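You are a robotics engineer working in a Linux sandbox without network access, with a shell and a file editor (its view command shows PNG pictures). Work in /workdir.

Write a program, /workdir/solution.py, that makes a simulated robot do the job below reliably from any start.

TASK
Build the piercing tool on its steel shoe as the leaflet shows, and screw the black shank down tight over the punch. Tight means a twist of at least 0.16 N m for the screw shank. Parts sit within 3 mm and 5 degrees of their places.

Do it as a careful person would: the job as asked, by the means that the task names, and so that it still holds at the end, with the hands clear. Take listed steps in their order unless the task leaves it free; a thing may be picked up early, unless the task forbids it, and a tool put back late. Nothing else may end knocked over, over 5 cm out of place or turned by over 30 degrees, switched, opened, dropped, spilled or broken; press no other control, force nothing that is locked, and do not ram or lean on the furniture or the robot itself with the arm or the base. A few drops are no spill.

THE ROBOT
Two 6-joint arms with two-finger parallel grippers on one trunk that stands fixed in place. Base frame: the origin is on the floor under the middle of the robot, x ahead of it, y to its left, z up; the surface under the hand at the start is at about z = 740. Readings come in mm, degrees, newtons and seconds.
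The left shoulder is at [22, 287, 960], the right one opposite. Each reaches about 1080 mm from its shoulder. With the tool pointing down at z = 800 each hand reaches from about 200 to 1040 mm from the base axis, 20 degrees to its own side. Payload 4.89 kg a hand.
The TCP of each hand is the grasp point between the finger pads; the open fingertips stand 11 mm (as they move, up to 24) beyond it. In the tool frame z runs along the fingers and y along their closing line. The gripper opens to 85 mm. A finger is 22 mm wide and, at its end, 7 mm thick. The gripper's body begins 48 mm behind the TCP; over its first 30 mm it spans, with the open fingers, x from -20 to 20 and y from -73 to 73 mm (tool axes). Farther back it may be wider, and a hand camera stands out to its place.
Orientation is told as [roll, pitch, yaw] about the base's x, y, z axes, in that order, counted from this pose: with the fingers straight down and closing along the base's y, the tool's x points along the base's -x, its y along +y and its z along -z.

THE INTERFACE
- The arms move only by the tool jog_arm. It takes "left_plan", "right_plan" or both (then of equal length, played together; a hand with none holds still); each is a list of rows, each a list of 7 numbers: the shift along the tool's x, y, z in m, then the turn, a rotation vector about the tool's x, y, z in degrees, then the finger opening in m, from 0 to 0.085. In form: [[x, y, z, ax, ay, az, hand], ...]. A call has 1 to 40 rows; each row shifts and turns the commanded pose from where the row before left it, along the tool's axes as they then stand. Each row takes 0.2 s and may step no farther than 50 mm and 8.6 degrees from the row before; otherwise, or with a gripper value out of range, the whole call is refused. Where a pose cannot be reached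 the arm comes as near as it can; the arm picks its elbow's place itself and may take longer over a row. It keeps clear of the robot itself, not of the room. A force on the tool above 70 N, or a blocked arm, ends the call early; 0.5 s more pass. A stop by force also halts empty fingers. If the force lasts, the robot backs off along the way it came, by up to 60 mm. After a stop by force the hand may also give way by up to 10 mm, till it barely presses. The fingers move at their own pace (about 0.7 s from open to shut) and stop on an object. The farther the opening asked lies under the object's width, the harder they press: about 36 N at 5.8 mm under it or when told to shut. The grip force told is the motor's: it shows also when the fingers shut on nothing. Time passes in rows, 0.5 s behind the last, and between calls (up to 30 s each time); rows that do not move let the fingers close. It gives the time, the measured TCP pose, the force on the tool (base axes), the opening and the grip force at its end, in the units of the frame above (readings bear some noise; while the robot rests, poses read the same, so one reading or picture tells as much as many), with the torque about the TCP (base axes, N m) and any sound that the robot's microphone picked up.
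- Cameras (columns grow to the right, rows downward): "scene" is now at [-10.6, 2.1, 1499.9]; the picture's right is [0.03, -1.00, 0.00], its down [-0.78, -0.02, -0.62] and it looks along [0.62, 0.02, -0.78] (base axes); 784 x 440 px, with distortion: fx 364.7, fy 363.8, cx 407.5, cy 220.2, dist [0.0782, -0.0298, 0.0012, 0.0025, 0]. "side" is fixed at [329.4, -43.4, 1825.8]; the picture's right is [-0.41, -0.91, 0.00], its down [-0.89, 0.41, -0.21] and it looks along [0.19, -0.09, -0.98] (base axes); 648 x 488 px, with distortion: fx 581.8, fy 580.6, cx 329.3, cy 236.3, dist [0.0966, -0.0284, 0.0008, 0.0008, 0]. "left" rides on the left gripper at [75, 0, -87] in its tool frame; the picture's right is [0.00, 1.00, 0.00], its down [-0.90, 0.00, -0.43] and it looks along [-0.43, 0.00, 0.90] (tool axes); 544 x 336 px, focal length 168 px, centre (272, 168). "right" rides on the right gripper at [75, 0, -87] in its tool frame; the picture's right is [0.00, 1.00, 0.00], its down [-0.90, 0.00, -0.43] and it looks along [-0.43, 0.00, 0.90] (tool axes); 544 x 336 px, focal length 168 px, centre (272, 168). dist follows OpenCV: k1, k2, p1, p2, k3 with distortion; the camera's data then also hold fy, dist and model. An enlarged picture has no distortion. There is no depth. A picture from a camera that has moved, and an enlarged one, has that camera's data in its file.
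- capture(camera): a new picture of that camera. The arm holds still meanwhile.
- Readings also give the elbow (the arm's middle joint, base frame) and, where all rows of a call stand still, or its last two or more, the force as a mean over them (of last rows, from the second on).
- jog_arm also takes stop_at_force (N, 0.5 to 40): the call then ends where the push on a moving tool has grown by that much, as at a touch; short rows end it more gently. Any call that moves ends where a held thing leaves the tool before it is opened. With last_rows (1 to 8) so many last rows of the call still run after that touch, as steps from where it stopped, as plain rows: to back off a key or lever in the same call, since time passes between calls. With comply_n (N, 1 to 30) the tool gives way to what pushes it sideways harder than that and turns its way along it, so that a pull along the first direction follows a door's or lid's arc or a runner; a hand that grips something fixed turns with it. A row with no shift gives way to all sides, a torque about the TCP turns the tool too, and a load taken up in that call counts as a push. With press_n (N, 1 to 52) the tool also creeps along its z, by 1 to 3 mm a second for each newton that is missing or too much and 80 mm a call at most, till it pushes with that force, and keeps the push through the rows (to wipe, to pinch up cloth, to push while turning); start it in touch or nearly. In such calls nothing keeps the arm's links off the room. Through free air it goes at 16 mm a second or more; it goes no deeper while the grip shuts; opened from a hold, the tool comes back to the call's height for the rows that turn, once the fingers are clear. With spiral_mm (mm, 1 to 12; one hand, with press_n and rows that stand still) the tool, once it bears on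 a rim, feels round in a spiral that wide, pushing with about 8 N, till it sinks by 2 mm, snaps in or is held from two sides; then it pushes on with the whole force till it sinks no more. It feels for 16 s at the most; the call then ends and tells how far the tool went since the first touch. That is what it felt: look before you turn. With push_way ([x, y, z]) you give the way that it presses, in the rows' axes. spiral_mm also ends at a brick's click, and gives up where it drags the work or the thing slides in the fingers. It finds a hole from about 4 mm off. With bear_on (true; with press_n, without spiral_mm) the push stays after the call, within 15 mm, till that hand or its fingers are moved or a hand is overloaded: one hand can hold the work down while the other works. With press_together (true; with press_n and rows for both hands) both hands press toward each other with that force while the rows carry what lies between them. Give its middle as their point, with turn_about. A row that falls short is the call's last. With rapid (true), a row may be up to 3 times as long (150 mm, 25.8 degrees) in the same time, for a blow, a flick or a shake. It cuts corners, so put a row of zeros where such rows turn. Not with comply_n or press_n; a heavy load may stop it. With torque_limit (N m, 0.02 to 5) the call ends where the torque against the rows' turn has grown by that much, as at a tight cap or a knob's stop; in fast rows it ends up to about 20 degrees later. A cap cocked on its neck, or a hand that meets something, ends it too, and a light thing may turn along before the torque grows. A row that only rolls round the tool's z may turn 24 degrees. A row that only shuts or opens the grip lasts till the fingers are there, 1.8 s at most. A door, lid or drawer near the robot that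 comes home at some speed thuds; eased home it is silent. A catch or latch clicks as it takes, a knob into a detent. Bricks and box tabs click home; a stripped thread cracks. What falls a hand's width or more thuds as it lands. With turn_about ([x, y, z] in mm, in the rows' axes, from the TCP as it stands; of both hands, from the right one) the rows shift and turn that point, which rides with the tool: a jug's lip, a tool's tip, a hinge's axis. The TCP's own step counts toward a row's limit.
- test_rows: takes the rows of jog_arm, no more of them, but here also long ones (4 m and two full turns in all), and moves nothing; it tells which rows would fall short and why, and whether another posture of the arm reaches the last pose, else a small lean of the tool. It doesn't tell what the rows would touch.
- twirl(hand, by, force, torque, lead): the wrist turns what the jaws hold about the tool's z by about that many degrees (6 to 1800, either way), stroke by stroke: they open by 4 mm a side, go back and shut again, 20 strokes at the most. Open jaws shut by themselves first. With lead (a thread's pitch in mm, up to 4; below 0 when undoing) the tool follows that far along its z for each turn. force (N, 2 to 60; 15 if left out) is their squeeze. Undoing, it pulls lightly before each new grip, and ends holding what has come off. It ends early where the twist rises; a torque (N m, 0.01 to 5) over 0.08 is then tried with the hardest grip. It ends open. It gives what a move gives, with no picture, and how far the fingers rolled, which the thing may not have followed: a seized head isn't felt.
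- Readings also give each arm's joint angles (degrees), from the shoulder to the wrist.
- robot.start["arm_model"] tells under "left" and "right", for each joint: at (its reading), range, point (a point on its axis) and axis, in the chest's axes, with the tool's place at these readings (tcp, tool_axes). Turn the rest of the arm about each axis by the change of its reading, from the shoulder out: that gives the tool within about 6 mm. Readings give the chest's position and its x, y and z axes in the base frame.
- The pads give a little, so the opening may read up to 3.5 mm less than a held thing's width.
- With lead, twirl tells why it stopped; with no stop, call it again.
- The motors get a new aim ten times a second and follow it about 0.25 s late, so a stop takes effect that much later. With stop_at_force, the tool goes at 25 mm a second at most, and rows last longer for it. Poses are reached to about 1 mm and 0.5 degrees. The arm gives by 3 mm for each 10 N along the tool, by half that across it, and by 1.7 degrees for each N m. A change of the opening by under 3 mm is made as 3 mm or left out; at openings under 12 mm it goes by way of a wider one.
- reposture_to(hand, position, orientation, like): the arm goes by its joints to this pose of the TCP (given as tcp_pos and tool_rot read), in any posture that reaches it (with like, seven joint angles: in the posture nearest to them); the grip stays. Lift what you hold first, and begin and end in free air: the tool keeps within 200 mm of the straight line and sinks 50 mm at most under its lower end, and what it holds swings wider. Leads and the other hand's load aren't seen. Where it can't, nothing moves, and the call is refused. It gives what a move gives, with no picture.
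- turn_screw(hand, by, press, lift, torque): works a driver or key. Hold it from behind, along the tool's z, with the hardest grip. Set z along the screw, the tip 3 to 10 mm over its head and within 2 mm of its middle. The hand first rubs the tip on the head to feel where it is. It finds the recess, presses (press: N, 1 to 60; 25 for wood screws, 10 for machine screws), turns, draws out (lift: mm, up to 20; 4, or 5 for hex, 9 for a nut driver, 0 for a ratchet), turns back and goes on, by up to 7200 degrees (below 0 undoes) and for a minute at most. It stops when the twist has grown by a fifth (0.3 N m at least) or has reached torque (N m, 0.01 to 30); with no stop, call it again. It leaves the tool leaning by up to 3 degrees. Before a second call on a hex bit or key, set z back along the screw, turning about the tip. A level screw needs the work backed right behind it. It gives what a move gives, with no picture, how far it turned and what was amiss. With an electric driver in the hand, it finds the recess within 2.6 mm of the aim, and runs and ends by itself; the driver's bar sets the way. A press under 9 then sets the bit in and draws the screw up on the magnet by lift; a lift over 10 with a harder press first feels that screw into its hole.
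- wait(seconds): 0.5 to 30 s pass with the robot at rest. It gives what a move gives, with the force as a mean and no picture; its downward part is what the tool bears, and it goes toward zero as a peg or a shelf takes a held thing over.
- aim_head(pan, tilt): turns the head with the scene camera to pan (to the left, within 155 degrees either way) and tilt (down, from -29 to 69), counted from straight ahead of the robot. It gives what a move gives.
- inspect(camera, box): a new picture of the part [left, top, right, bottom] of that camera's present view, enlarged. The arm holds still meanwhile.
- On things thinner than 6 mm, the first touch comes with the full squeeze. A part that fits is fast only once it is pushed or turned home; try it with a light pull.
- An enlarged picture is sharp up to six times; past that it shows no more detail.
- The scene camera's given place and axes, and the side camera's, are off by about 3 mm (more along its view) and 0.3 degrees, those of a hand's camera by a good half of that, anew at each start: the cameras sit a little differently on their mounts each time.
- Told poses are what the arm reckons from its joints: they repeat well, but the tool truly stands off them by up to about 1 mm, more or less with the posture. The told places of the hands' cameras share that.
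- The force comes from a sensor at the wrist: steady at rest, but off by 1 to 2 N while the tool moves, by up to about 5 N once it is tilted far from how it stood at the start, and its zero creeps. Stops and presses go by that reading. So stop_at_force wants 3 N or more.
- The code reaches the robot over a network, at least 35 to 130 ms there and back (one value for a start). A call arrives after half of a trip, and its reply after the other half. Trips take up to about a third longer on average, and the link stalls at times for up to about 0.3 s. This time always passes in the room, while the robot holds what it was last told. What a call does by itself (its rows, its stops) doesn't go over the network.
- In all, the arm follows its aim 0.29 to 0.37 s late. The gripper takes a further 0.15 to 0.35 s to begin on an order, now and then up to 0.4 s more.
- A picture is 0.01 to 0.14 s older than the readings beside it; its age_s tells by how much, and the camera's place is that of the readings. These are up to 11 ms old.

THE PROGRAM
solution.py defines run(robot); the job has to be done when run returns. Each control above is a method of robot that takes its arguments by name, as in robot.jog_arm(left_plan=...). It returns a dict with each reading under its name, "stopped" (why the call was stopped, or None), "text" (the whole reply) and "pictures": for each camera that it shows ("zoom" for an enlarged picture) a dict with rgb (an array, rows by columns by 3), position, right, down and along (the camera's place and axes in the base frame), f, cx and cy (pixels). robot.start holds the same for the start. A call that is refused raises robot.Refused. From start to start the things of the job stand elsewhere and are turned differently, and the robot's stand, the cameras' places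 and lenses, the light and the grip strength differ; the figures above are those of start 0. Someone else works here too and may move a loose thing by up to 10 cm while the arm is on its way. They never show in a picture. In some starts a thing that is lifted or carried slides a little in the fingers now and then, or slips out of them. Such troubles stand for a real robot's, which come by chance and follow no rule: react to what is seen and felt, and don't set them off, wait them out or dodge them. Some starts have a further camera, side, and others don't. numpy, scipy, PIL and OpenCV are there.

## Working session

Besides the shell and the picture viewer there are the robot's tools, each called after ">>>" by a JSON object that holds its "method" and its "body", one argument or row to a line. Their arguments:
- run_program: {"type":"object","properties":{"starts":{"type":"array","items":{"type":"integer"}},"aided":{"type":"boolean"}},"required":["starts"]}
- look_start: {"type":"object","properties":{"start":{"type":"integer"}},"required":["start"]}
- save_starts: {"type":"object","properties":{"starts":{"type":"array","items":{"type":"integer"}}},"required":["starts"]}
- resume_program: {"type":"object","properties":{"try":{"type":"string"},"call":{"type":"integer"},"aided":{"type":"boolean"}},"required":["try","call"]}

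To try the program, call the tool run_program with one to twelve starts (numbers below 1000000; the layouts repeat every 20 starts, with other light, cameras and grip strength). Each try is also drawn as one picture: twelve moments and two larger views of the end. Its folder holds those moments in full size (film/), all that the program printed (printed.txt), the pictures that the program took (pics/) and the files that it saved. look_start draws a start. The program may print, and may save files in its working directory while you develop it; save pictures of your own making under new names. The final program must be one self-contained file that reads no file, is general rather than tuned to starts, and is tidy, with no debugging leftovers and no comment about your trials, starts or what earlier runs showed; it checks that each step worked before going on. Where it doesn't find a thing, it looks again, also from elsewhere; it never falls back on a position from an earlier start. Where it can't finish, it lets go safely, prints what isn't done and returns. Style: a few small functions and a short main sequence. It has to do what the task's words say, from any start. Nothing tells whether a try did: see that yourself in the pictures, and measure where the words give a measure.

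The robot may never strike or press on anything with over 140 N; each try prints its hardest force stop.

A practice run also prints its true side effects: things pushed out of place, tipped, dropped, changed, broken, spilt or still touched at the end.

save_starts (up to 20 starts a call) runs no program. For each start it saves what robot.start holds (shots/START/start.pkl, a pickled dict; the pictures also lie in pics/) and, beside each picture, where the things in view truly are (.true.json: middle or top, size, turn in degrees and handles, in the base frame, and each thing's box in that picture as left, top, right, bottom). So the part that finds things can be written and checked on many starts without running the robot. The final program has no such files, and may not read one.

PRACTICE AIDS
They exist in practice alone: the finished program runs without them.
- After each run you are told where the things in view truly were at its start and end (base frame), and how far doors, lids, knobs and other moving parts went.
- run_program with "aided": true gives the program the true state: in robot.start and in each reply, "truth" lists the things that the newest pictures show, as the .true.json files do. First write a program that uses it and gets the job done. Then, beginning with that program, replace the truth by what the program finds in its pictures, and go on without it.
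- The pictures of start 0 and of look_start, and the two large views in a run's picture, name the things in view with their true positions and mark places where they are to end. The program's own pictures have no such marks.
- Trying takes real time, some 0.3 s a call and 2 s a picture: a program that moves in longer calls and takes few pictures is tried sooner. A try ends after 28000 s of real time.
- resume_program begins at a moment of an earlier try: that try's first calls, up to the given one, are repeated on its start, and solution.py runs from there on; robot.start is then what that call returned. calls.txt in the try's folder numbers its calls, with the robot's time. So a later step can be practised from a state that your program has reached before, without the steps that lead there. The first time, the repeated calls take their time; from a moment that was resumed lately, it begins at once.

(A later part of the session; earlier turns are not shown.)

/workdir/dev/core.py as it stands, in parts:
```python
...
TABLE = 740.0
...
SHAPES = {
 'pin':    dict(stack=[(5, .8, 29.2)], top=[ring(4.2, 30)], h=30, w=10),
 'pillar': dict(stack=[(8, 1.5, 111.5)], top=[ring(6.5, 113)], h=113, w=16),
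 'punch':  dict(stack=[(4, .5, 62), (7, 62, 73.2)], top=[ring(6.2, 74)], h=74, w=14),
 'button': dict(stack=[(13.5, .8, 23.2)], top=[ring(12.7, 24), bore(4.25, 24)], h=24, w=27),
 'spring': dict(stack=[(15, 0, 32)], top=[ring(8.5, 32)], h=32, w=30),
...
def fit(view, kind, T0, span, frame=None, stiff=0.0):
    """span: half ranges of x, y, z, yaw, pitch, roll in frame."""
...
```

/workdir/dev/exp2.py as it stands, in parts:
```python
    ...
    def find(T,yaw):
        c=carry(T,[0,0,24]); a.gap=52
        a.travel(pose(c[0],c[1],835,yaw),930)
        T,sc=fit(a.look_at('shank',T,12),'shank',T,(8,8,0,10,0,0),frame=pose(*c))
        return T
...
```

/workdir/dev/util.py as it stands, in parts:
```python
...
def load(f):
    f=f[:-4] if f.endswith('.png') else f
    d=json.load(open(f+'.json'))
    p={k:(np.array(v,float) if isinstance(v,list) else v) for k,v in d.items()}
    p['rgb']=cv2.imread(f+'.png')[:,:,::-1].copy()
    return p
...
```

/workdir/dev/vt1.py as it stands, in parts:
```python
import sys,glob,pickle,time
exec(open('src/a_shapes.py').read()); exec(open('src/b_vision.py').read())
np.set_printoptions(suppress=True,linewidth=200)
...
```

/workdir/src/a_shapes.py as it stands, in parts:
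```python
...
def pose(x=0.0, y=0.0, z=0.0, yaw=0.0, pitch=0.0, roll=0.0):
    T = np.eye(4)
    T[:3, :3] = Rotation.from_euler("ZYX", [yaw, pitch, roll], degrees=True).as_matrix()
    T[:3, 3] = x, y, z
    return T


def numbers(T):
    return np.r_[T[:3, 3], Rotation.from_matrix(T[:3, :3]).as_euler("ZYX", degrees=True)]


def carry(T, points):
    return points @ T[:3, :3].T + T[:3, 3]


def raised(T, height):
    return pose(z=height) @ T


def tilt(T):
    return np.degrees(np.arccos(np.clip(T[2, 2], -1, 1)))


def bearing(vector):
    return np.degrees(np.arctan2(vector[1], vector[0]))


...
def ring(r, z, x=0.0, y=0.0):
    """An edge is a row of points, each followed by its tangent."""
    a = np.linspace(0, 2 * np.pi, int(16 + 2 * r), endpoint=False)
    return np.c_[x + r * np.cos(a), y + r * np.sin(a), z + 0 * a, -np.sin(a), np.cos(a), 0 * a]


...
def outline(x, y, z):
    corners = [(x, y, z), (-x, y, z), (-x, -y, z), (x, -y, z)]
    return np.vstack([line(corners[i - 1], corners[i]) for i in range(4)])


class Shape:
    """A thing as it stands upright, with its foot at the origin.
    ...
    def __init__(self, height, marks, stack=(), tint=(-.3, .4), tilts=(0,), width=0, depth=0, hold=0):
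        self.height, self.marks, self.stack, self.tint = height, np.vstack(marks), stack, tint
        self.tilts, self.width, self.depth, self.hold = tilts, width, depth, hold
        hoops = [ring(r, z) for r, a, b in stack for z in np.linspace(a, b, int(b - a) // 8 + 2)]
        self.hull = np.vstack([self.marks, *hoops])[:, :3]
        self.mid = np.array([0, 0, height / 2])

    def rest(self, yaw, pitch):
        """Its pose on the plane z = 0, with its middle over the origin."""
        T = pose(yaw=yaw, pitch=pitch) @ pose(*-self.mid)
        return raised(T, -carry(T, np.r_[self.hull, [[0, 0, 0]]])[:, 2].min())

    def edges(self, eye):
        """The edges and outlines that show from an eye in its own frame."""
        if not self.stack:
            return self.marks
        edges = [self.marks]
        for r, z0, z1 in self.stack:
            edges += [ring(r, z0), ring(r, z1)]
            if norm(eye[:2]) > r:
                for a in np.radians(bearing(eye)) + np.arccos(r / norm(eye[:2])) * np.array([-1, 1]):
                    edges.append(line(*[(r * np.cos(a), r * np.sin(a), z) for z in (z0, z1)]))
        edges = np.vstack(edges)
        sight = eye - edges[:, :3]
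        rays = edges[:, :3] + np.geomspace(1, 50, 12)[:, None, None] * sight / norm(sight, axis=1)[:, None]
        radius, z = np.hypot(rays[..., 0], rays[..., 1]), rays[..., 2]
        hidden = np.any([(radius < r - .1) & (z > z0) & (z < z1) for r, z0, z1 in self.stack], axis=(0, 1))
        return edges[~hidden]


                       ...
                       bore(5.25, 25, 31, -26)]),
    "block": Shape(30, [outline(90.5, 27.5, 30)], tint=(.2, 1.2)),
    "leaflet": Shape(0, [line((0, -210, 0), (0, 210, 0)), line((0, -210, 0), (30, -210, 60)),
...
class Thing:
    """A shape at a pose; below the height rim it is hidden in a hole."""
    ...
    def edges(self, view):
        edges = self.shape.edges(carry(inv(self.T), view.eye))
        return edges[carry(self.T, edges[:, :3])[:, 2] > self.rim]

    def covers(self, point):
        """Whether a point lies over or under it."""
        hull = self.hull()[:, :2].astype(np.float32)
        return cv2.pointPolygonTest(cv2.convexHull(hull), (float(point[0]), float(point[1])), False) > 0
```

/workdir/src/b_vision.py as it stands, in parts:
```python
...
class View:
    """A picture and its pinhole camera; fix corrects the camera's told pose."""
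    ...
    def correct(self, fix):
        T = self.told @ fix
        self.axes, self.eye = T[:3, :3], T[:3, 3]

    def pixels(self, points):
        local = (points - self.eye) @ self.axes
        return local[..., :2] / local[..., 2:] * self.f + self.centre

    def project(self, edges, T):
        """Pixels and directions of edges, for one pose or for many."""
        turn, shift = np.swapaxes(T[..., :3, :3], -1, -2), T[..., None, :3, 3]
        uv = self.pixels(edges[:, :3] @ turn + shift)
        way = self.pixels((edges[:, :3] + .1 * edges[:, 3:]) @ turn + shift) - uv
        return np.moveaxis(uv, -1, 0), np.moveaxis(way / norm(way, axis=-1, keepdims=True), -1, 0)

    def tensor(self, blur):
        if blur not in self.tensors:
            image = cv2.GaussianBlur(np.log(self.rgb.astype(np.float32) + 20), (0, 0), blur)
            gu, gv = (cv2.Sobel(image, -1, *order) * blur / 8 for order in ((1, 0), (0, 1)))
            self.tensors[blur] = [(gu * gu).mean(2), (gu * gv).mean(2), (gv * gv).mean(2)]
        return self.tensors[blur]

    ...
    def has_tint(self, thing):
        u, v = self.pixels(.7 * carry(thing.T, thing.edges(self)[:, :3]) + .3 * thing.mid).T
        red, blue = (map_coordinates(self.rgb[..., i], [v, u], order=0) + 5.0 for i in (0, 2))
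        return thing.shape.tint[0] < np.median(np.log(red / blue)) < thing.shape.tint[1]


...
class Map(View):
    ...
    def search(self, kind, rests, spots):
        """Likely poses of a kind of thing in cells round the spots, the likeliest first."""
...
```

View /tmp/map.png

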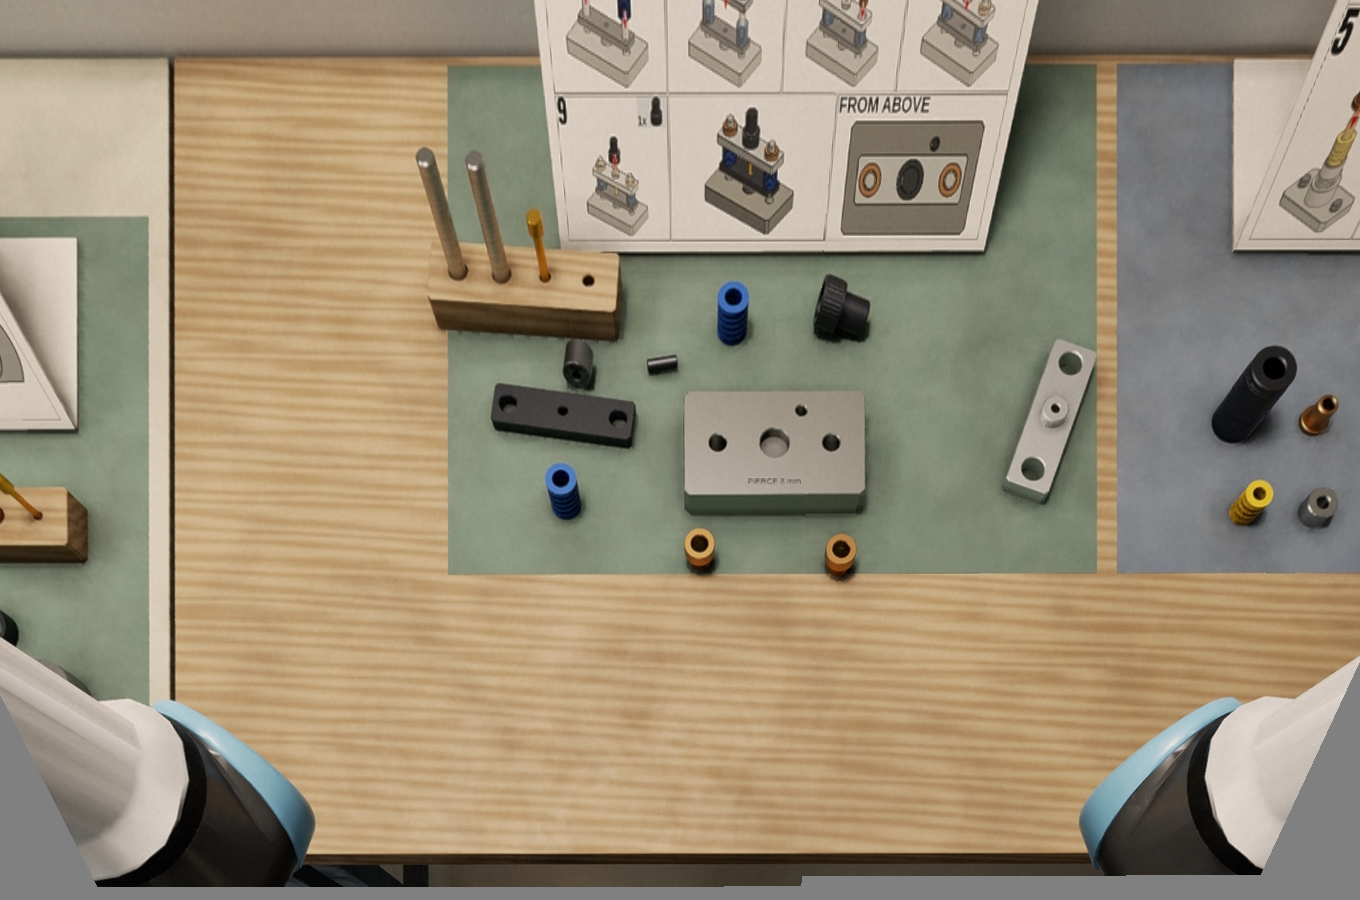

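```bash
cd /workdir && cat > src/c_arm.py <<'E'
# ---------------------------------------------------------------- arms

class Trouble(Exception):
    """Something did not work, but may when it is tried again."""


def look(robot, camera, points, fix=np.eye(4)):
    """An enlarged picture of the place where these points are."""
    whole = View(robot.capture(camera=camera)["pictures"][camera])
    uv = whole.pixels(np.asarray(points, float))
    size = np.array(whole.rgb.shape[1::-1])
    box = np.r_[np.clip(uv.min(0) - 4, 0, size - 20), np.clip(uv.max(0) + 4, 20, size)]
    return View(robot.inspect(camera=camera, box=box.astype(int).tolist())["pictures"]["zoom"], fix)


def fingertips(gap):
    """How far the fingertips stand beyond the TCP at this opening."""
    return np.sqrt(57.5 ** 2 - (gap / 2 - 5.5) ** 2) - 33


def clearance(hand, gap, points):
    """The room between points and a hand that comes down along its fingers."""
    x, y, z = carry(inv(hand), points).T
    g, tip = gap / 2, -fingertips(gap)
    boxes = [(-11, 11, g, g + 7.5, tip - 1), (-11, 11, g, g + 15, tip + 8), (-20, 20, g, g + 31, tip + 35),
             (-45, 45, 0, 73, 45), (-100, -44, 0, 30, 50)]
    return min(np.hypot(x - x.clip(x0, x1), abs(y) - abs(y).clip(y0, y1))[z > z0].min(initial=99)
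               for x0, x1, y0, y1, z0 in boxes)


class Arm:
    FLIP = np.array([-1, 1, -1])  # from the hand's frame to the tool's
    UNDERSIDE = np.array([(0, y, -25) for y in (-35, 0, 35)]
                         + [(x, y, 45) for x in (-85, -40, 0, 30) for y in (-55, 0, 55)])

    def __init__(self, robot, side):
        self.robot, self.side, self.sign = robot, side, 1 if side == "left" else -1
        self.base = np.add(robot.start["chest position"], robot.start["arm_model"][side]["point"][0])[:2]
        self.door, self.home = pose(500, 450 * self.sign, 1060), pose(450, 850 * self.sign, 1080, 30 * self.sign)
        self.gap, self.fix, self.shoe = 60, np.eye(4), None
        self.read(robot.start)

    def read(self, reply):
        self.T = pose(*reply[self.side + "_tcp_pos"], *reply[self.side + "_tool_rot"][::-1])
        self.width = reply[self.side + "_grip_width"]
        return reply.get("stopped")

    def rows(self, goals, step, turn):
        rows, T = [], self.T
        for goal in goals:
            a, b = numbers(T), numbers(goal)
            count = int(max(norm((b - a)[:3]) / step, norm((b - a)[3:]) / turn)) + 1
            for between in np.linspace(a, b, count + 1)[1:]:
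                D, T = inv(T) @ pose(*between), pose(*between)
                rotation = Rotation.from_matrix(D[:3, :3]).as_rotvec(degrees=True)
                rows.append(np.r_[D[:3, 3] * self.FLIP / 1000, rotation * self.FLIP, self.gap / 1000].tolist())
        return rows

    def jog(self, rows, **options):
        """Plays rows and then one that stands still; tells whether they ran to their end."""
        rows = rows + [[0] * 6 + [self.gap / 1000]]
        return not any(self.read(self.robot.jog_arm(**{self.side + "_plan": rows[i:i + 40]}, **options))
                       for i in range(0, len(rows), 40))

    def move(self, *goals, step=45, **options):
        return self.jog(self.rows(goals, step, 7), **options)

    def fingers(self, gap):
        self.gap = gap
        self.jog([])

    def reaches(self, hand):
        rows = self.rows([raised(hand, 40), hand], 2000, 60)
        return "every row is in reach" in self.robot.test_rows(**{self.side + "_plan": rows})["text"]

    def feel(self):
        """Presses down lightly and feels round in a spiral until the held part sinks."""
        self.jog(self.rows([self.T] * 4, 1, 1), press_n=10, spiral_mm=4, push_way=(-self.T[2, :3] * self.FLIP).tolist())

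    def look_at(self, thing, margin=12):
        corners = itertools.product((-margin, margin), (-margin, margin), (0,))
        hull = thing.hull()
        return look(self.robot, self.side, np.vstack([hull[hull[:, 2] > thing.rim] + c for c in corners]), self.fix)


E
cat > src/d_cell.py <<'E'
# ---------------------------------------------------------------- grasps

LEAN = 62  # the hand's pitch when it stands a part up


class Grasp:
    """A hand pose on a part, the width it closes on, and the hand's pitch for setting the part down."""

    def __init__(self, part, point, yaw, lean=0, beyond=0, width=None, later=None):
        self.part, self.width = part, width or part.shape.width
        self.hand = pose(*carry(part.T, np.array(point)), yaw, lean) @ pose(z=fingertips(self.width) - beyond)
        self.held = inv(self.hand) @ part.T
        self.later = lean if later is None else later


def grasps(part, floor):
    """Groups of ways to grip a part that rests at the height floor, the better groups first."""
    shape, around = part.shape, range(-165, 180, 15)
    top = (0, 0, shape.height - shape.depth)
    if not shape.stack:
        yield [Grasp(part, top, bearing(part.T[:, 0]) + turn) for turn in (0, 180)]
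    elif tilt(part.T) < 30:
        yield [Grasp(part, top, yaw) for yaw in around]
        yield [Grasp(part, top, yaw, -15) for yaw in around]
    elif tilt(part.T) > 150:
        r, _, length = shape.stack[0]
        yield [Grasp(part, (0, 0, length / 3), yaw, LEAN - 90, length / 4, 2 * r, LEAN) for yaw in around]
    else:
        yield from lying_grasps(part, floor)


def lying_grasps(part, floor):
    """Leaning, so that it can be stood up; else from straight above, across it or by its ends."""
    shape, heading = part.shape, bearing(part.T[:, 2])

    def grasp(part, along, yaw, lean=0, side=0, **more):
        over = carry(part.T, np.array([0, side, along]))[2] - floor - 1.5 - 11 * abs(np.sin(np.radians(lean)))
        return Grasp(part, (0, side, along), yaw, lean, min(10, over / np.cos(np.radians(lean))), **more)

    ways = [part, part.at(part.T @ pose(z=shape.height, pitch=180))][:2 if len(shape.stack) == 1 else 1]
    yield [grasp(way, shape.hold, bearing(-way.T[:, 2]), LEAN - tilt(way.T), later=LEAN) for way in ways]
    _, z0, z1 = max(shape.stack)
    for places in ([shape.hold], np.arange(z0 - 3, z1 + 4, 6)):
        yield [grasp(part, along, heading + turn) for along in places for turn in (0, 180)]
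    if shape.height < 70:
        yield [grasp(part, shape.height / 2, heading + turn, side=side, width=shape.height)
               for turn in (-90, 90) for side in (0, -8, 8)]


# ---------------------------------------------------------------- the bench

class Bench:
    """What stands where, and the two arms, of which one works while the other is parked."""

    def __init__(self, robot):
        self.robot, self.arms, self.arm = robot, [Arm(robot, "left"), Arm(robot, "right")], None
        self.fixed, self.loose, self.grasp = [], [], None
        self.offset = np.zeros(3)

    def points(self, but=None):
        return np.vstack([thing.hull() for thing in self.fixed + self.loose if thing is not but])

    def floor(self, point, but=None):
        """The height of the table there, or of a flat thing that lies on it."""
        flat = [t for t in self.fixed + self.loose if t.shape.height and not t.shape.stack and t is not but]
        return max([TABLE] + [t.T[2, 3] + t.shape.height for t in flat if t.covers(point)])

    def use(self, arm):
        """Parks the working arm and brings in another, or none."""
        if self.arm not in (arm, None):
            self.arm.move(raised(self.arm.T, max(20, 920 - self.arm.T[2, 3])), self.arm.door, self.arm.home)
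        if arm not in (self.arm, None):
            arm.move(arm.door)
        self.arm = arm

    def travel(self, goal, but=None):
        """Takes the hand, with what it holds, over whatever is in the way."""
        arm, heights = self.arm, np.full((200, 300), TABLE)
        body = arm.UNDERSIDE
        if self.grasp:
            body = np.r_[body, carry(self.grasp.held, self.grasp.part.shape.hull)]

        def cells(points):
            return tuple((points[:, :2] / 10 + (50, 150)).astype(int).T)

        def lowest(T):
            points = carry(T, body)
            return T[2, 3] + (heights[cells(points)] - points[:, 2]).max() + 25

        points = self.points(but)
        np.maximum.at(heights, cells(points), points[:, 2])
        heights = maximum_filter(heights, 7)
        step = 28 if self.grasp else 45
        a, b = numbers(arm.T), numbers(goal)
        way = np.linspace(a, b, int(max(norm((b - a)[:2]) / step, norm((b - a)[3:]) / 7)) + 2)
        z = np.array([lowest(pose(*stop)) for stop in way]).clip(min(a[2], b[2]) if self.grasp else way[:, 2])
        z[0], z[-1] = max(z[0], a[2]), max(z[-1], b[2])
        way[:, 2] = np.minimum(np.maximum.accumulate(z), np.maximum.accumulate(z[::-1])[::-1])
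        if not arm.move(*[pose(*stop) for stop in way], goal, step=step + 1):
            raise Trouble("the arm was stopped on its way")
        if norm((arm.T - goal)[:3, 3]) > 3:
            arm.move(goal, step=10)

    def choose(self, options, hand_of, gap, but=None, least=3):
        """The option that leaves the hand the most room and the wrist at ease, if one is in reach."""
        arm, points, rated = self.arm, self.points(but), []
        for option in options:
            hand = hand_of(option)
            out = hand[:2, 3] - arm.base
            yaw, room = numbers(hand)[3], clearance(hand, gap(option), points)
            if room >= least and abs(yaw) < 166:
                rated.append((min(room, 10) - abs(yaw - bearing(out) * (norm(out) > 850)) / 1000, option))
        rated.sort(key=lambda pair: -pair[0])
        return next((option for _, option in rated if arm.reaches(hand_of(option))), None)


E
cat > src/e_work.py <<'E'
# ---------------------------------------------------------------- handling

def calibrate(bench, shoe):
    """Finds the shoe, and how the hand's camera truly sits, from three views of the shoe."""
    arm, views = bench.arm, []
    for place in ((0, 0, 130, 0), (0, -25, 80, -80), (0, 25, 80, 80)):
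        bench.travel(shoe.T @ pose(*place))
        views.append(arm.look_at(shoe))
        if len(views) == 1:
            shoe, _ = fit(views[0], shoe, (12, 12, 0, 3, 0, 0))

    def unpack(q):
        return pose(*q[:3], *q[3:6] / 3), shoe.T @ pose(q[6], q[7], 0, q[8])

    def cost(q, blur):
        fix, T = unpack(q)
        for view in views:
            view.correct(fix)
        return .002 * q[:3] @ q[:3] + .02 * q[3:6] @ q[3:6] - sum(v.score(shoe.shape.marks, T, blur) for v in views)

    q = np.zeros(9)
    for blur in (6., 3., 1.5, 1.):
        q = minimize(cost, q, (blur,), "L-BFGS-B", options={"eps": .01, "maxiter": 40}).x
    if cost(q, 1.) > -2.5:
        raise Trouble("the shoe is not where it was seen")
    arm.fix, arm.shoe = unpack(q)


def plan_grasp(bench, part):
    floor = bench.floor(part.mid, but=part)
    for least, spare in ((3, 14), (1, 7), (0, 7)):
        for group in grasps(part, floor):
            grasp = bench.choose(group, lambda g: g.hand, lambda g: g.width + spare, part, least)
            if grasp:
                bench.arm.gap = min(85, grasp.width + spare)
                return grasp
    raise Trouble(f"the {part.kind} is out of reach")


def pick(bench, part):
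    """Looks at a part closely, grips it and lifts it."""
    arm = bench.arm
    bench.loose.remove(part)
    turn = 10 if 30 < tilt(part.T) < 150 else 0 if part.shape.stack else 4
    for _ in range(3):
        grasp = plan_grasp(bench, part)
        back = carry(inv(grasp.hand), part.hull())[:, 2].max() + 50
        bench.travel(grasp.hand @ pose(z=back))
        view = arm.look_at(part, 14)
        seen, score = fit(view, grasp.part, (9, 9, 0, turn, 0, 0))
        if score < .7 or not view.has_tint(seen):
            raise Trouble(f"the {part.kind} is not where it was seen")
        hand, part = seen.T @ inv(grasp.held), seen
        if norm((hand - grasp.hand)[:3, 3]) < 4:
            break
    arm.move(hand @ pose(z=back - 22))
    if not arm.move(hand, step=4, stop_at_force=6):
        raise Trouble(f"the fingers met something beside the {part.kind}")
    arm.fingers(0)
    x, _, z, _, pitch, _ = numbers(inv(arm.T) @ hand)
    grasp.held, bench.grasp = pose(x, 0, z, 0, pitch) @ grasp.held, grasp
    check_grip(bench)
    arm.move(raised(arm.T, 30), step=10)
    check_grip(bench)


def check_grip(bench):
    if abs(bench.arm.width - bench.grasp.width) > 3.5:
        raise Trouble(f"the {bench.grasp.part.kind} is not in the fingers")


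def bring(bench, goal, height):
    """Carries the held part to that height over its goal, allowing for how it has slid in the fingers."""
    arm, grasp = bench.arm, bench.grasp
    bench.travel(raised(goal, height + 20) @ inv(grasp.held))
    check_grip(bench)
    part = Thing(grasp.part.kind, arm.T @ grasp.held)
    seen, score = fit(arm.look_at(part), part, (0, 0, 7.5, 0, 6, 0), arm.T @ pose(z=-18), stiff=.03)
    grasp.held = inv(arm.T) @ seen.T
    arm.move(raised(goal, height) @ inv(grasp.held), step=10)
    for _ in range(3):
        miss = (goal - arm.T @ grasp.held)[:2, 3]
        if norm(miss) > .6:
            arm.move(pose(*miss * .8) @ arm.T)
    check_grip(bench)


def lower(bench, goal, force):
    """Lowers the held part until it bears on something; gives its height over the goal."""
    def height():
        return (bench.arm.T @ bench.grasp.held - goal)[2, 3]

    if height() > -2:
        bench.arm.move(raised(bench.arm.T, -height() - 3), step=2, stop_at_force=force)
    check_grip(bench)
    return height()


def release(bench, back):
    arm, bench.grasp = bench.arm, None
    arm.fingers(min(85, max(arm.width + 12, arm.gap)))
    arm.move(arm.T @ pose(z=back), step=12)


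def set_down(bench):
    """Puts the held part on a free place of the table; a leaning grasp turns it towards upright."""
    arm, grasp = bench.arm, bench.grasp
    turned = pose(yaw=90 * arm.sign, pitch=grasp.later) @ grasp.held
    turned = pose(*-carry(turned, grasp.part.shape.mid)) @ turned
    turned = raised(turned, TABLE - carry(turned, grasp.part.shape.hull)[:, 2].min())
    points = bench.points()[:, :2]
    spots = sorted(itertools.product(range(380, 600, 30), np.arange(-90, 330, 30) * arm.sign),
                   key=lambda spot: norm(spot - arm.T[:2, 3]) / 100 - min(120, norm(points - spot, axis=1).min()))
    goals = (pose(*spot) @ turned for spot in spots)
    goal = next((g for g in goals if bench.choose([g], lambda g: g @ inv(grasp.held), lambda g: 60, least=10) is not None), None)
    if goal is None:
        raise Trouble("there is no free place on the table")
    bring(bench, goal, 8)
    lower(bench, goal, 4)
    release(bench, 50)
    bench.loose.append(Thing(grasp.part.kind, goal))


def plan_seat(bench, seat, entry):
    """The turn of the held part in its seat that suits the hand, or None if it cannot go there as it is held."""
    grasp = bench.grasp
    if tilt(grasp.held) > 20:
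        return None
    goals = [seat @ pose(yaw=yaw) for yaw in (range(0, 360, 15) if grasp.part.shape.stack else (0, 180))]
    goals = [goal for goal in goals if bench.arm.reaches(raised(goal, entry) @ inv(grasp.held))]
    return bench.choose(goals, lambda goal: goal @ inv(grasp.held), lambda goal: grasp.width + 12, least=0)


def insert(bench, goal, entry):
    """Lowers the held part into its seat, feeling for the way in where it catches."""
    arm = bench.arm
    bring(bench, goal, entry + 5)
    for _ in range(3):
        if lower(bench, goal, 6) < 5.5 or lower(bench, goal, 8) < 5.5:
            return
        arm.feel()
    if lower(bench, goal, 8) > 5.5:
        arm.move(raised(arm.T, (goal - arm.T @ bench.grasp.held)[2, 3] + entry + 10), step=8)
        raise Trouble(f"the {bench.grasp.part.kind} does not go in")


def tighten(bench):
    for _ in range(4):
        stopped = bench.arm.read(bench.robot.twirl(hand=bench.arm.side, by=1400, force=15, torque=.25, lead=2))
        if stopped:
            return "rose to the torque" in stopped
    return False


def is_seated(bench, part):
    """Looks whether a part is in its seat; if it is stuck above it, it counts as loose there."""
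    view = bench.arm.look_at(part)
    seen, score = fit(view, part, (1.5, 1.5, 12, 0, 0, 0), stiff=.03)
    return score > .6 and abs(seen.mid[2] - part.mid[2]) < 4


# ---------------------------------------------------------------- the job

# kind, its foot's place on the shoe, the height at which it begins to enter, and of the hole's rim
STEPS = [
    ("pin", pose(31, -26, 11), 25, 25),
    ("button", pose(0, 0, 15), 25, 25),
    ("pillar", pose(0, -55, 5), 25, 25),
    ("pillar", pose(0, 55, 5), 25, 25),
    ("stripper", pose(0, 0, 39, 90), 118, 0),
    ("spring", pose(0, -55, 51), 118, 0),
    ("spring", pose(0, 55, 51), 118, 0),
    ("plate", pose(0, 0, 83, 90), 118, 0),
    ("bush", pose(0, -55, 84), 118, 97),
    ("bush", pose(0, 55, 84), 118, 97),
    ("punch", pose(0, 0, 43), 105, 104),
    ("shank", pose(0, 0, 103.4), 117, 0),
]


def attempt(bench, kind, place, entry, rim):
    """Takes a part to its seat, or one move nearer to that; tells whether it is seated."""
    part, seat = find(bench, kind), bench.fixed[0].T @ place
    bench.use(min(bench.arms, key=lambda arm: max(norm(part.mid[:2] - arm.base), norm(seat[:2, 3] - arm.base))
                  - 60 * (arm is bench.arm)))
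    pick(bench, part)
    entry -= place[2, 3]
    goal = plan_seat(bench, bench.arm.shoe @ place, entry)
    if goal is None:
        set_down(bench)
        return False
    insert(bench, goal, entry)
    if kind == "shank":
        tighten(bench)
        goal = raised(goal, -6.4)
    release(bench, part.shape.depth + 18)
    part = Thing(kind, goal, TABLE + rim)
    if not is_seated(bench, part):
        raise Trouble(f"the {kind} is not in its seat")
    bench.fixed.append(part)
    return True


def recover(bench):
    """Puts down what the hand still holds and draws the hand back."""
    arm = bench.arm
    if bench.grasp and arm.width > 4:
        try:
            return set_down(bench)
        except Trouble as trouble:
            print(trouble)
    bench.grasp = None
    if arm:
        arm.move(arm.T @ pose(z=20), step=10)
        arm.fingers(60)


def build(bench, step):
    for _ in range(10):
        try:
            if attempt(bench, *step):
                return True
        except Trouble as trouble:
            print(trouble)
            recover(bench)
    return False


def run(robot):
    bench = Bench(robot)
    begin(bench)
    for step in STEPS:
        if not build(bench, step):
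            print("not done:", step[0])
            break
    bench.use(None)
E
cat > src/f_find.py <<'E'
# ---------------------------------------------------------------- finding things

def scene(bench):
    """A map of the bench from the head's camera, with both arms out of the way."""
    bench.use(None)
    tiles = [list(itertools.product(x, y, (TABLE, TABLE + 60))) for x in ((250, 620), (600, 960))
             for y in ((-600, 20), (-20, 600))]
    chart = Map([look(bench.robot, "scene", tile) for tile in tiles], (250, -600), (960, 600))
    chart.eye += bench.offset
    return chart


def rests(kind, tilts):
    shape = SHAPES[kind]
    count = int(np.ptp(shape.hull, axis=0).max() / 2) + 6
    return [shape.rest(yaw, pitch) for pitch in tilts
            for yaw in ([0] if shape.stack and pitch % 180 == 0 else np.arange(count) * 360 / count)]


E
echo ok
```

```text
ok
```

```bash
cd /workdir && python3 - <<'E'
s=open('src/a_shapes.py').read()
s=s.replace('''        if not self.stack:
            return self.marks
''','''        if not self.stack:
            foot = self.outline * (1, 1, 0, 1, 1, 1)
            return np.r_[self.marks, foot[np.cross(eye - foot[:, :3], foot[:, 3:])[:, 2] > 20]]
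''')
s=s.replace("self.mid = np.array([0, 0, height / 2])","self.mid, self.outline = np.array([0, 0, height / 2]), marks[0]")
s=s.replace('''"block": Shape(30, [outline(90.5, 27.5, 30)], tint=(.2, 1.2)),''','''"block": Shape(30, [outline(90.5, 27.5, 30), ring(9.3, 30, -63), ring(9.3, 30, -21), ring(5.3, 30, 21),
                        ring(6.3, 30, 63)], tint=(.2, 1.2)),''')
open('src/a_shapes.py','w').write(s)
E
cat > dev/vlib.py <<'E'
import sys,glob,pickle,time,os
for f in ('a_shapes','b_vision'): exec(open(f'/workdir/src/{f}.py').read())
np.set_printoptions(suppress=True,linewidth=200)
NAMES={'stop pin':'pin','die button':'button','guide pillar':'pillar','stripper plate':'stripper','die spring':'spring','punch plate':'plate','guide bush':'bush','piercing punch':'punch','screw shank':'shank','die shoe':'shoe','pillar block':'block','leaflet':'leaflet'}
def rests(kind,tilts):
    s=SHAPES[kind]; out=[]
    for t in tilts:
        n=1 if s.stack and t%180==0 else int(np.ptp(s.hull,axis=0).max()/2)+6
        out+=[s.rest(y,t) for y in np.arange(n)*360/n]
    return out
E
cat > dev/vt2.py <<'E'
exec(open('dev/vlib.py').read())
es0=edge_strength
MODE=[0]
def edge_strength(t,du,dv):
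    s=es0(t,du,dv); return [s,np.tanh(s),np.minimum(s,.8)][MODE[0]]
for f,kinds in [('runs/010_start7/survey5.pkl',[('block',[0]),('shank',[102.1]),('pin',[90]),('button',[90]),('pillar',[90]),('punch',[87.2])]),('runs/010_start6/survey1.pkl',[('block',[0]),('shank',[102.1])]),('runs/009_start5/survey1.pkl',[('block',[0]),('shank',[102.1])])][int(sys.argv[1]):int(sys.argv[2])]:
  d=pickle.load(open(f,'rb'))
  sx,sy={'7':(635,-75),'6':(685,75),'5':(735,-125)}[f.split('start')[1][0]]
  for mode in (1,2):
    MODE[0]=mode
    m=Map([View(p) for p in d['pics']],(250,-560),(950,600))
    spots=[(x,y,TABLE) for x in range(sx+160,290,-80) for y in range(sy-400,sy+500,80)]
    for kind,tilts in kinds:
        MODE[0]=mode; c=m.search(kind,rests(kind,tilts),spots)
        c=[x for x in c if m.has_tint(x)][:10]
        fits=sorted((fit(m,x,(1.5,1.5,0,3,0,0)) for x in c),key=lambda p:-p[1])
        tr=[x['centre'] for x in d['truth'] if NAMES.get(x['name'])==kind]
        out=[]
        for x,s in fits:
            if all(norm(x.mid[:2]-o[0])>10 for o in out): out.append((x.mid[:2].round().astype(int).tolist(),round(float(s),2),min([round(norm(x.mid[:2]-p[:2])) for p in tr],default=-1)))
        print(mode,kind,out[:4])
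E
python3 dev/vt2.py 0 1 & python3 dev/vt2.py 1 3 > /tmp/o2; wait; cat /tmp/o2
```

```text
1 block [([791, 169], 0.68, -1)]
1 shank [([772, -140], 0.57, 3), ([302, 428], 0.53, 740), ([303, -422], 0.52, 546), ([312, -431], 0.51, 543)]
1 pin [([310, -416], 0.6, 617), ([680, 77], 0.57, 66), ([712, 119], 0.57, 86), ([767, -151], 0.54, 189)]
1 button [([335, -440], 0.72, 679), ([331, 444], 0.72, 510), ([843, 224], 0.71, 161), ([722, 119], 0.66, 2)]
1 pillar [([799, 211], 0.52, 19), ([720, 77], 0.47, 133), ([672, 121], 0.46, 138), ([718, 191], 0.43, 76)]
1 punch [([837, 158], 0.6, 48), ([790, 228], 0.46, 82), ([827, 117], 0.45, 47), ([573, -160], 0.42, 375)]
2 block [([791, 169], 0.6, -1)]
2 shank [([772, -140], 0.51, 3), ([304, -422], 0.51, 545), ([312, -430], 0.5, 543), ([682, -358], 0.42, 233)]
2 pin [([767, -151], 0.57, 189), ([712, 118], 0.55, 85), ([321, -427], 0.53, 617), ([680, 77], 0.52, 66)]
2 button [([327, -432], 0.65, 677), ([335, -440], 0.64, 679), ([348, -455], 0.59, 683), ([842, 223], 0.58, 160)]
2 pillar [([799, 211], 0.48, 19), ([584, -403], 0.46, 627), ([743, -403], 0.45, 593), ([601, -403], 0.45, 621)]
2 punch [([837, 158], 0.54, 48), ([827, 117], 0.47, 47), ([790, 227], 0.42, 81), ([573, -161], 0.41, 375)]
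1 block [([729, 328], 0.7, -1), ([722, 310], 0.4, -1), ([734, 344], 0.39, -1), ([716, 286], 0.39, -1)]
1 shank [([682, -95], 0.62, 2), ([668, -90], 0.47, 18), ([320, 453], 0.4, 659), ([769, 192], 0.39, 301)]
2 block [([729, 328], 0.61, -1), ([721, 310], 0.38, -1)]
2 shank [([682, -95], 0.57, 2), ([668, -90], 0.43, 18), ([768, 192], 0.42, 301), ([320, 453], 0.42, 659)]
1 block [([881, 121], 0.64, -1), ([886, 96], 0.33, -1)]
1 shank [([630, -150], 0.71, 8), ([298, -431], 0.49, 436), ([936, -396], 0.43, 401), ([940, -421], 0.42, 419)]
2 block [([881, 121], 0.57, -1)]
2 shank [([629, -149], 0.64, 7), ([299, -431], 0.46, 436), ([458, -117], 0.39, 170), ([662, 105], 0.37, 250)]
```

```bash
cd /workdir && cat > dev/vt3.py <<'E'
exec(open('dev/vlib.py').read())
d=pickle.load(open('runs/010_start7/survey5.pkl','rb'))
m=Map([View(p) for p in d['pics']],(250,-560),(950,600))
ims=[]
for kind,t,xy in [('pin',90,(731,37)),('button',90,(722,119)),('shank',102.1,(772,-140))]:
    c=m.search(kind,rests(kind,[t]),[(*xy,TABLE)])
    c=[x for x in c if norm(x.mid[:2]-xy)<6]
    x,s=fit(m,c[0],(1.5,1.5,0,3,0,0)); print(kind,x.mid,s,m.has_tint(x))
    E=x.edges(m); (u,v),way=m.project(E,x.T); ten=[map_coordinates(l,[v,u],order=1) for l in m.tensor(1.)]; p=edge_strength(ten,*way)
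    u0,v0=int(u.mean())-40,int(v.mean())-40
    im=cv2.resize(m.rgb[v0:v0+80,u0:u0+80,::-1],None,fx=6,fy=6,interpolation=cv2.INTER_CUBIC)
    for a,b,q in zip(u,v,p): cv2.circle(im,(int((a-u0+.5)*6),int((b-v0+.5)*6)),2,(0,255,0) if q>1 else (0,255,255) if q>.4 else (0,0,255),-1)
    ims.append(im)
cv2.imwrite('/tmp/m.png',np.hstack(ims))
E
python3 dev/vt3.py
```

```text
pin [728.05346513  37.38900107 745.        ] 0.9875989884076158 True
button [722.14035852 119.03990305 753.5       ] 1.117868233442881 True
shank [ 771.80737381 -139.55269915  756.97124257] 1.0397170165900924 True
```

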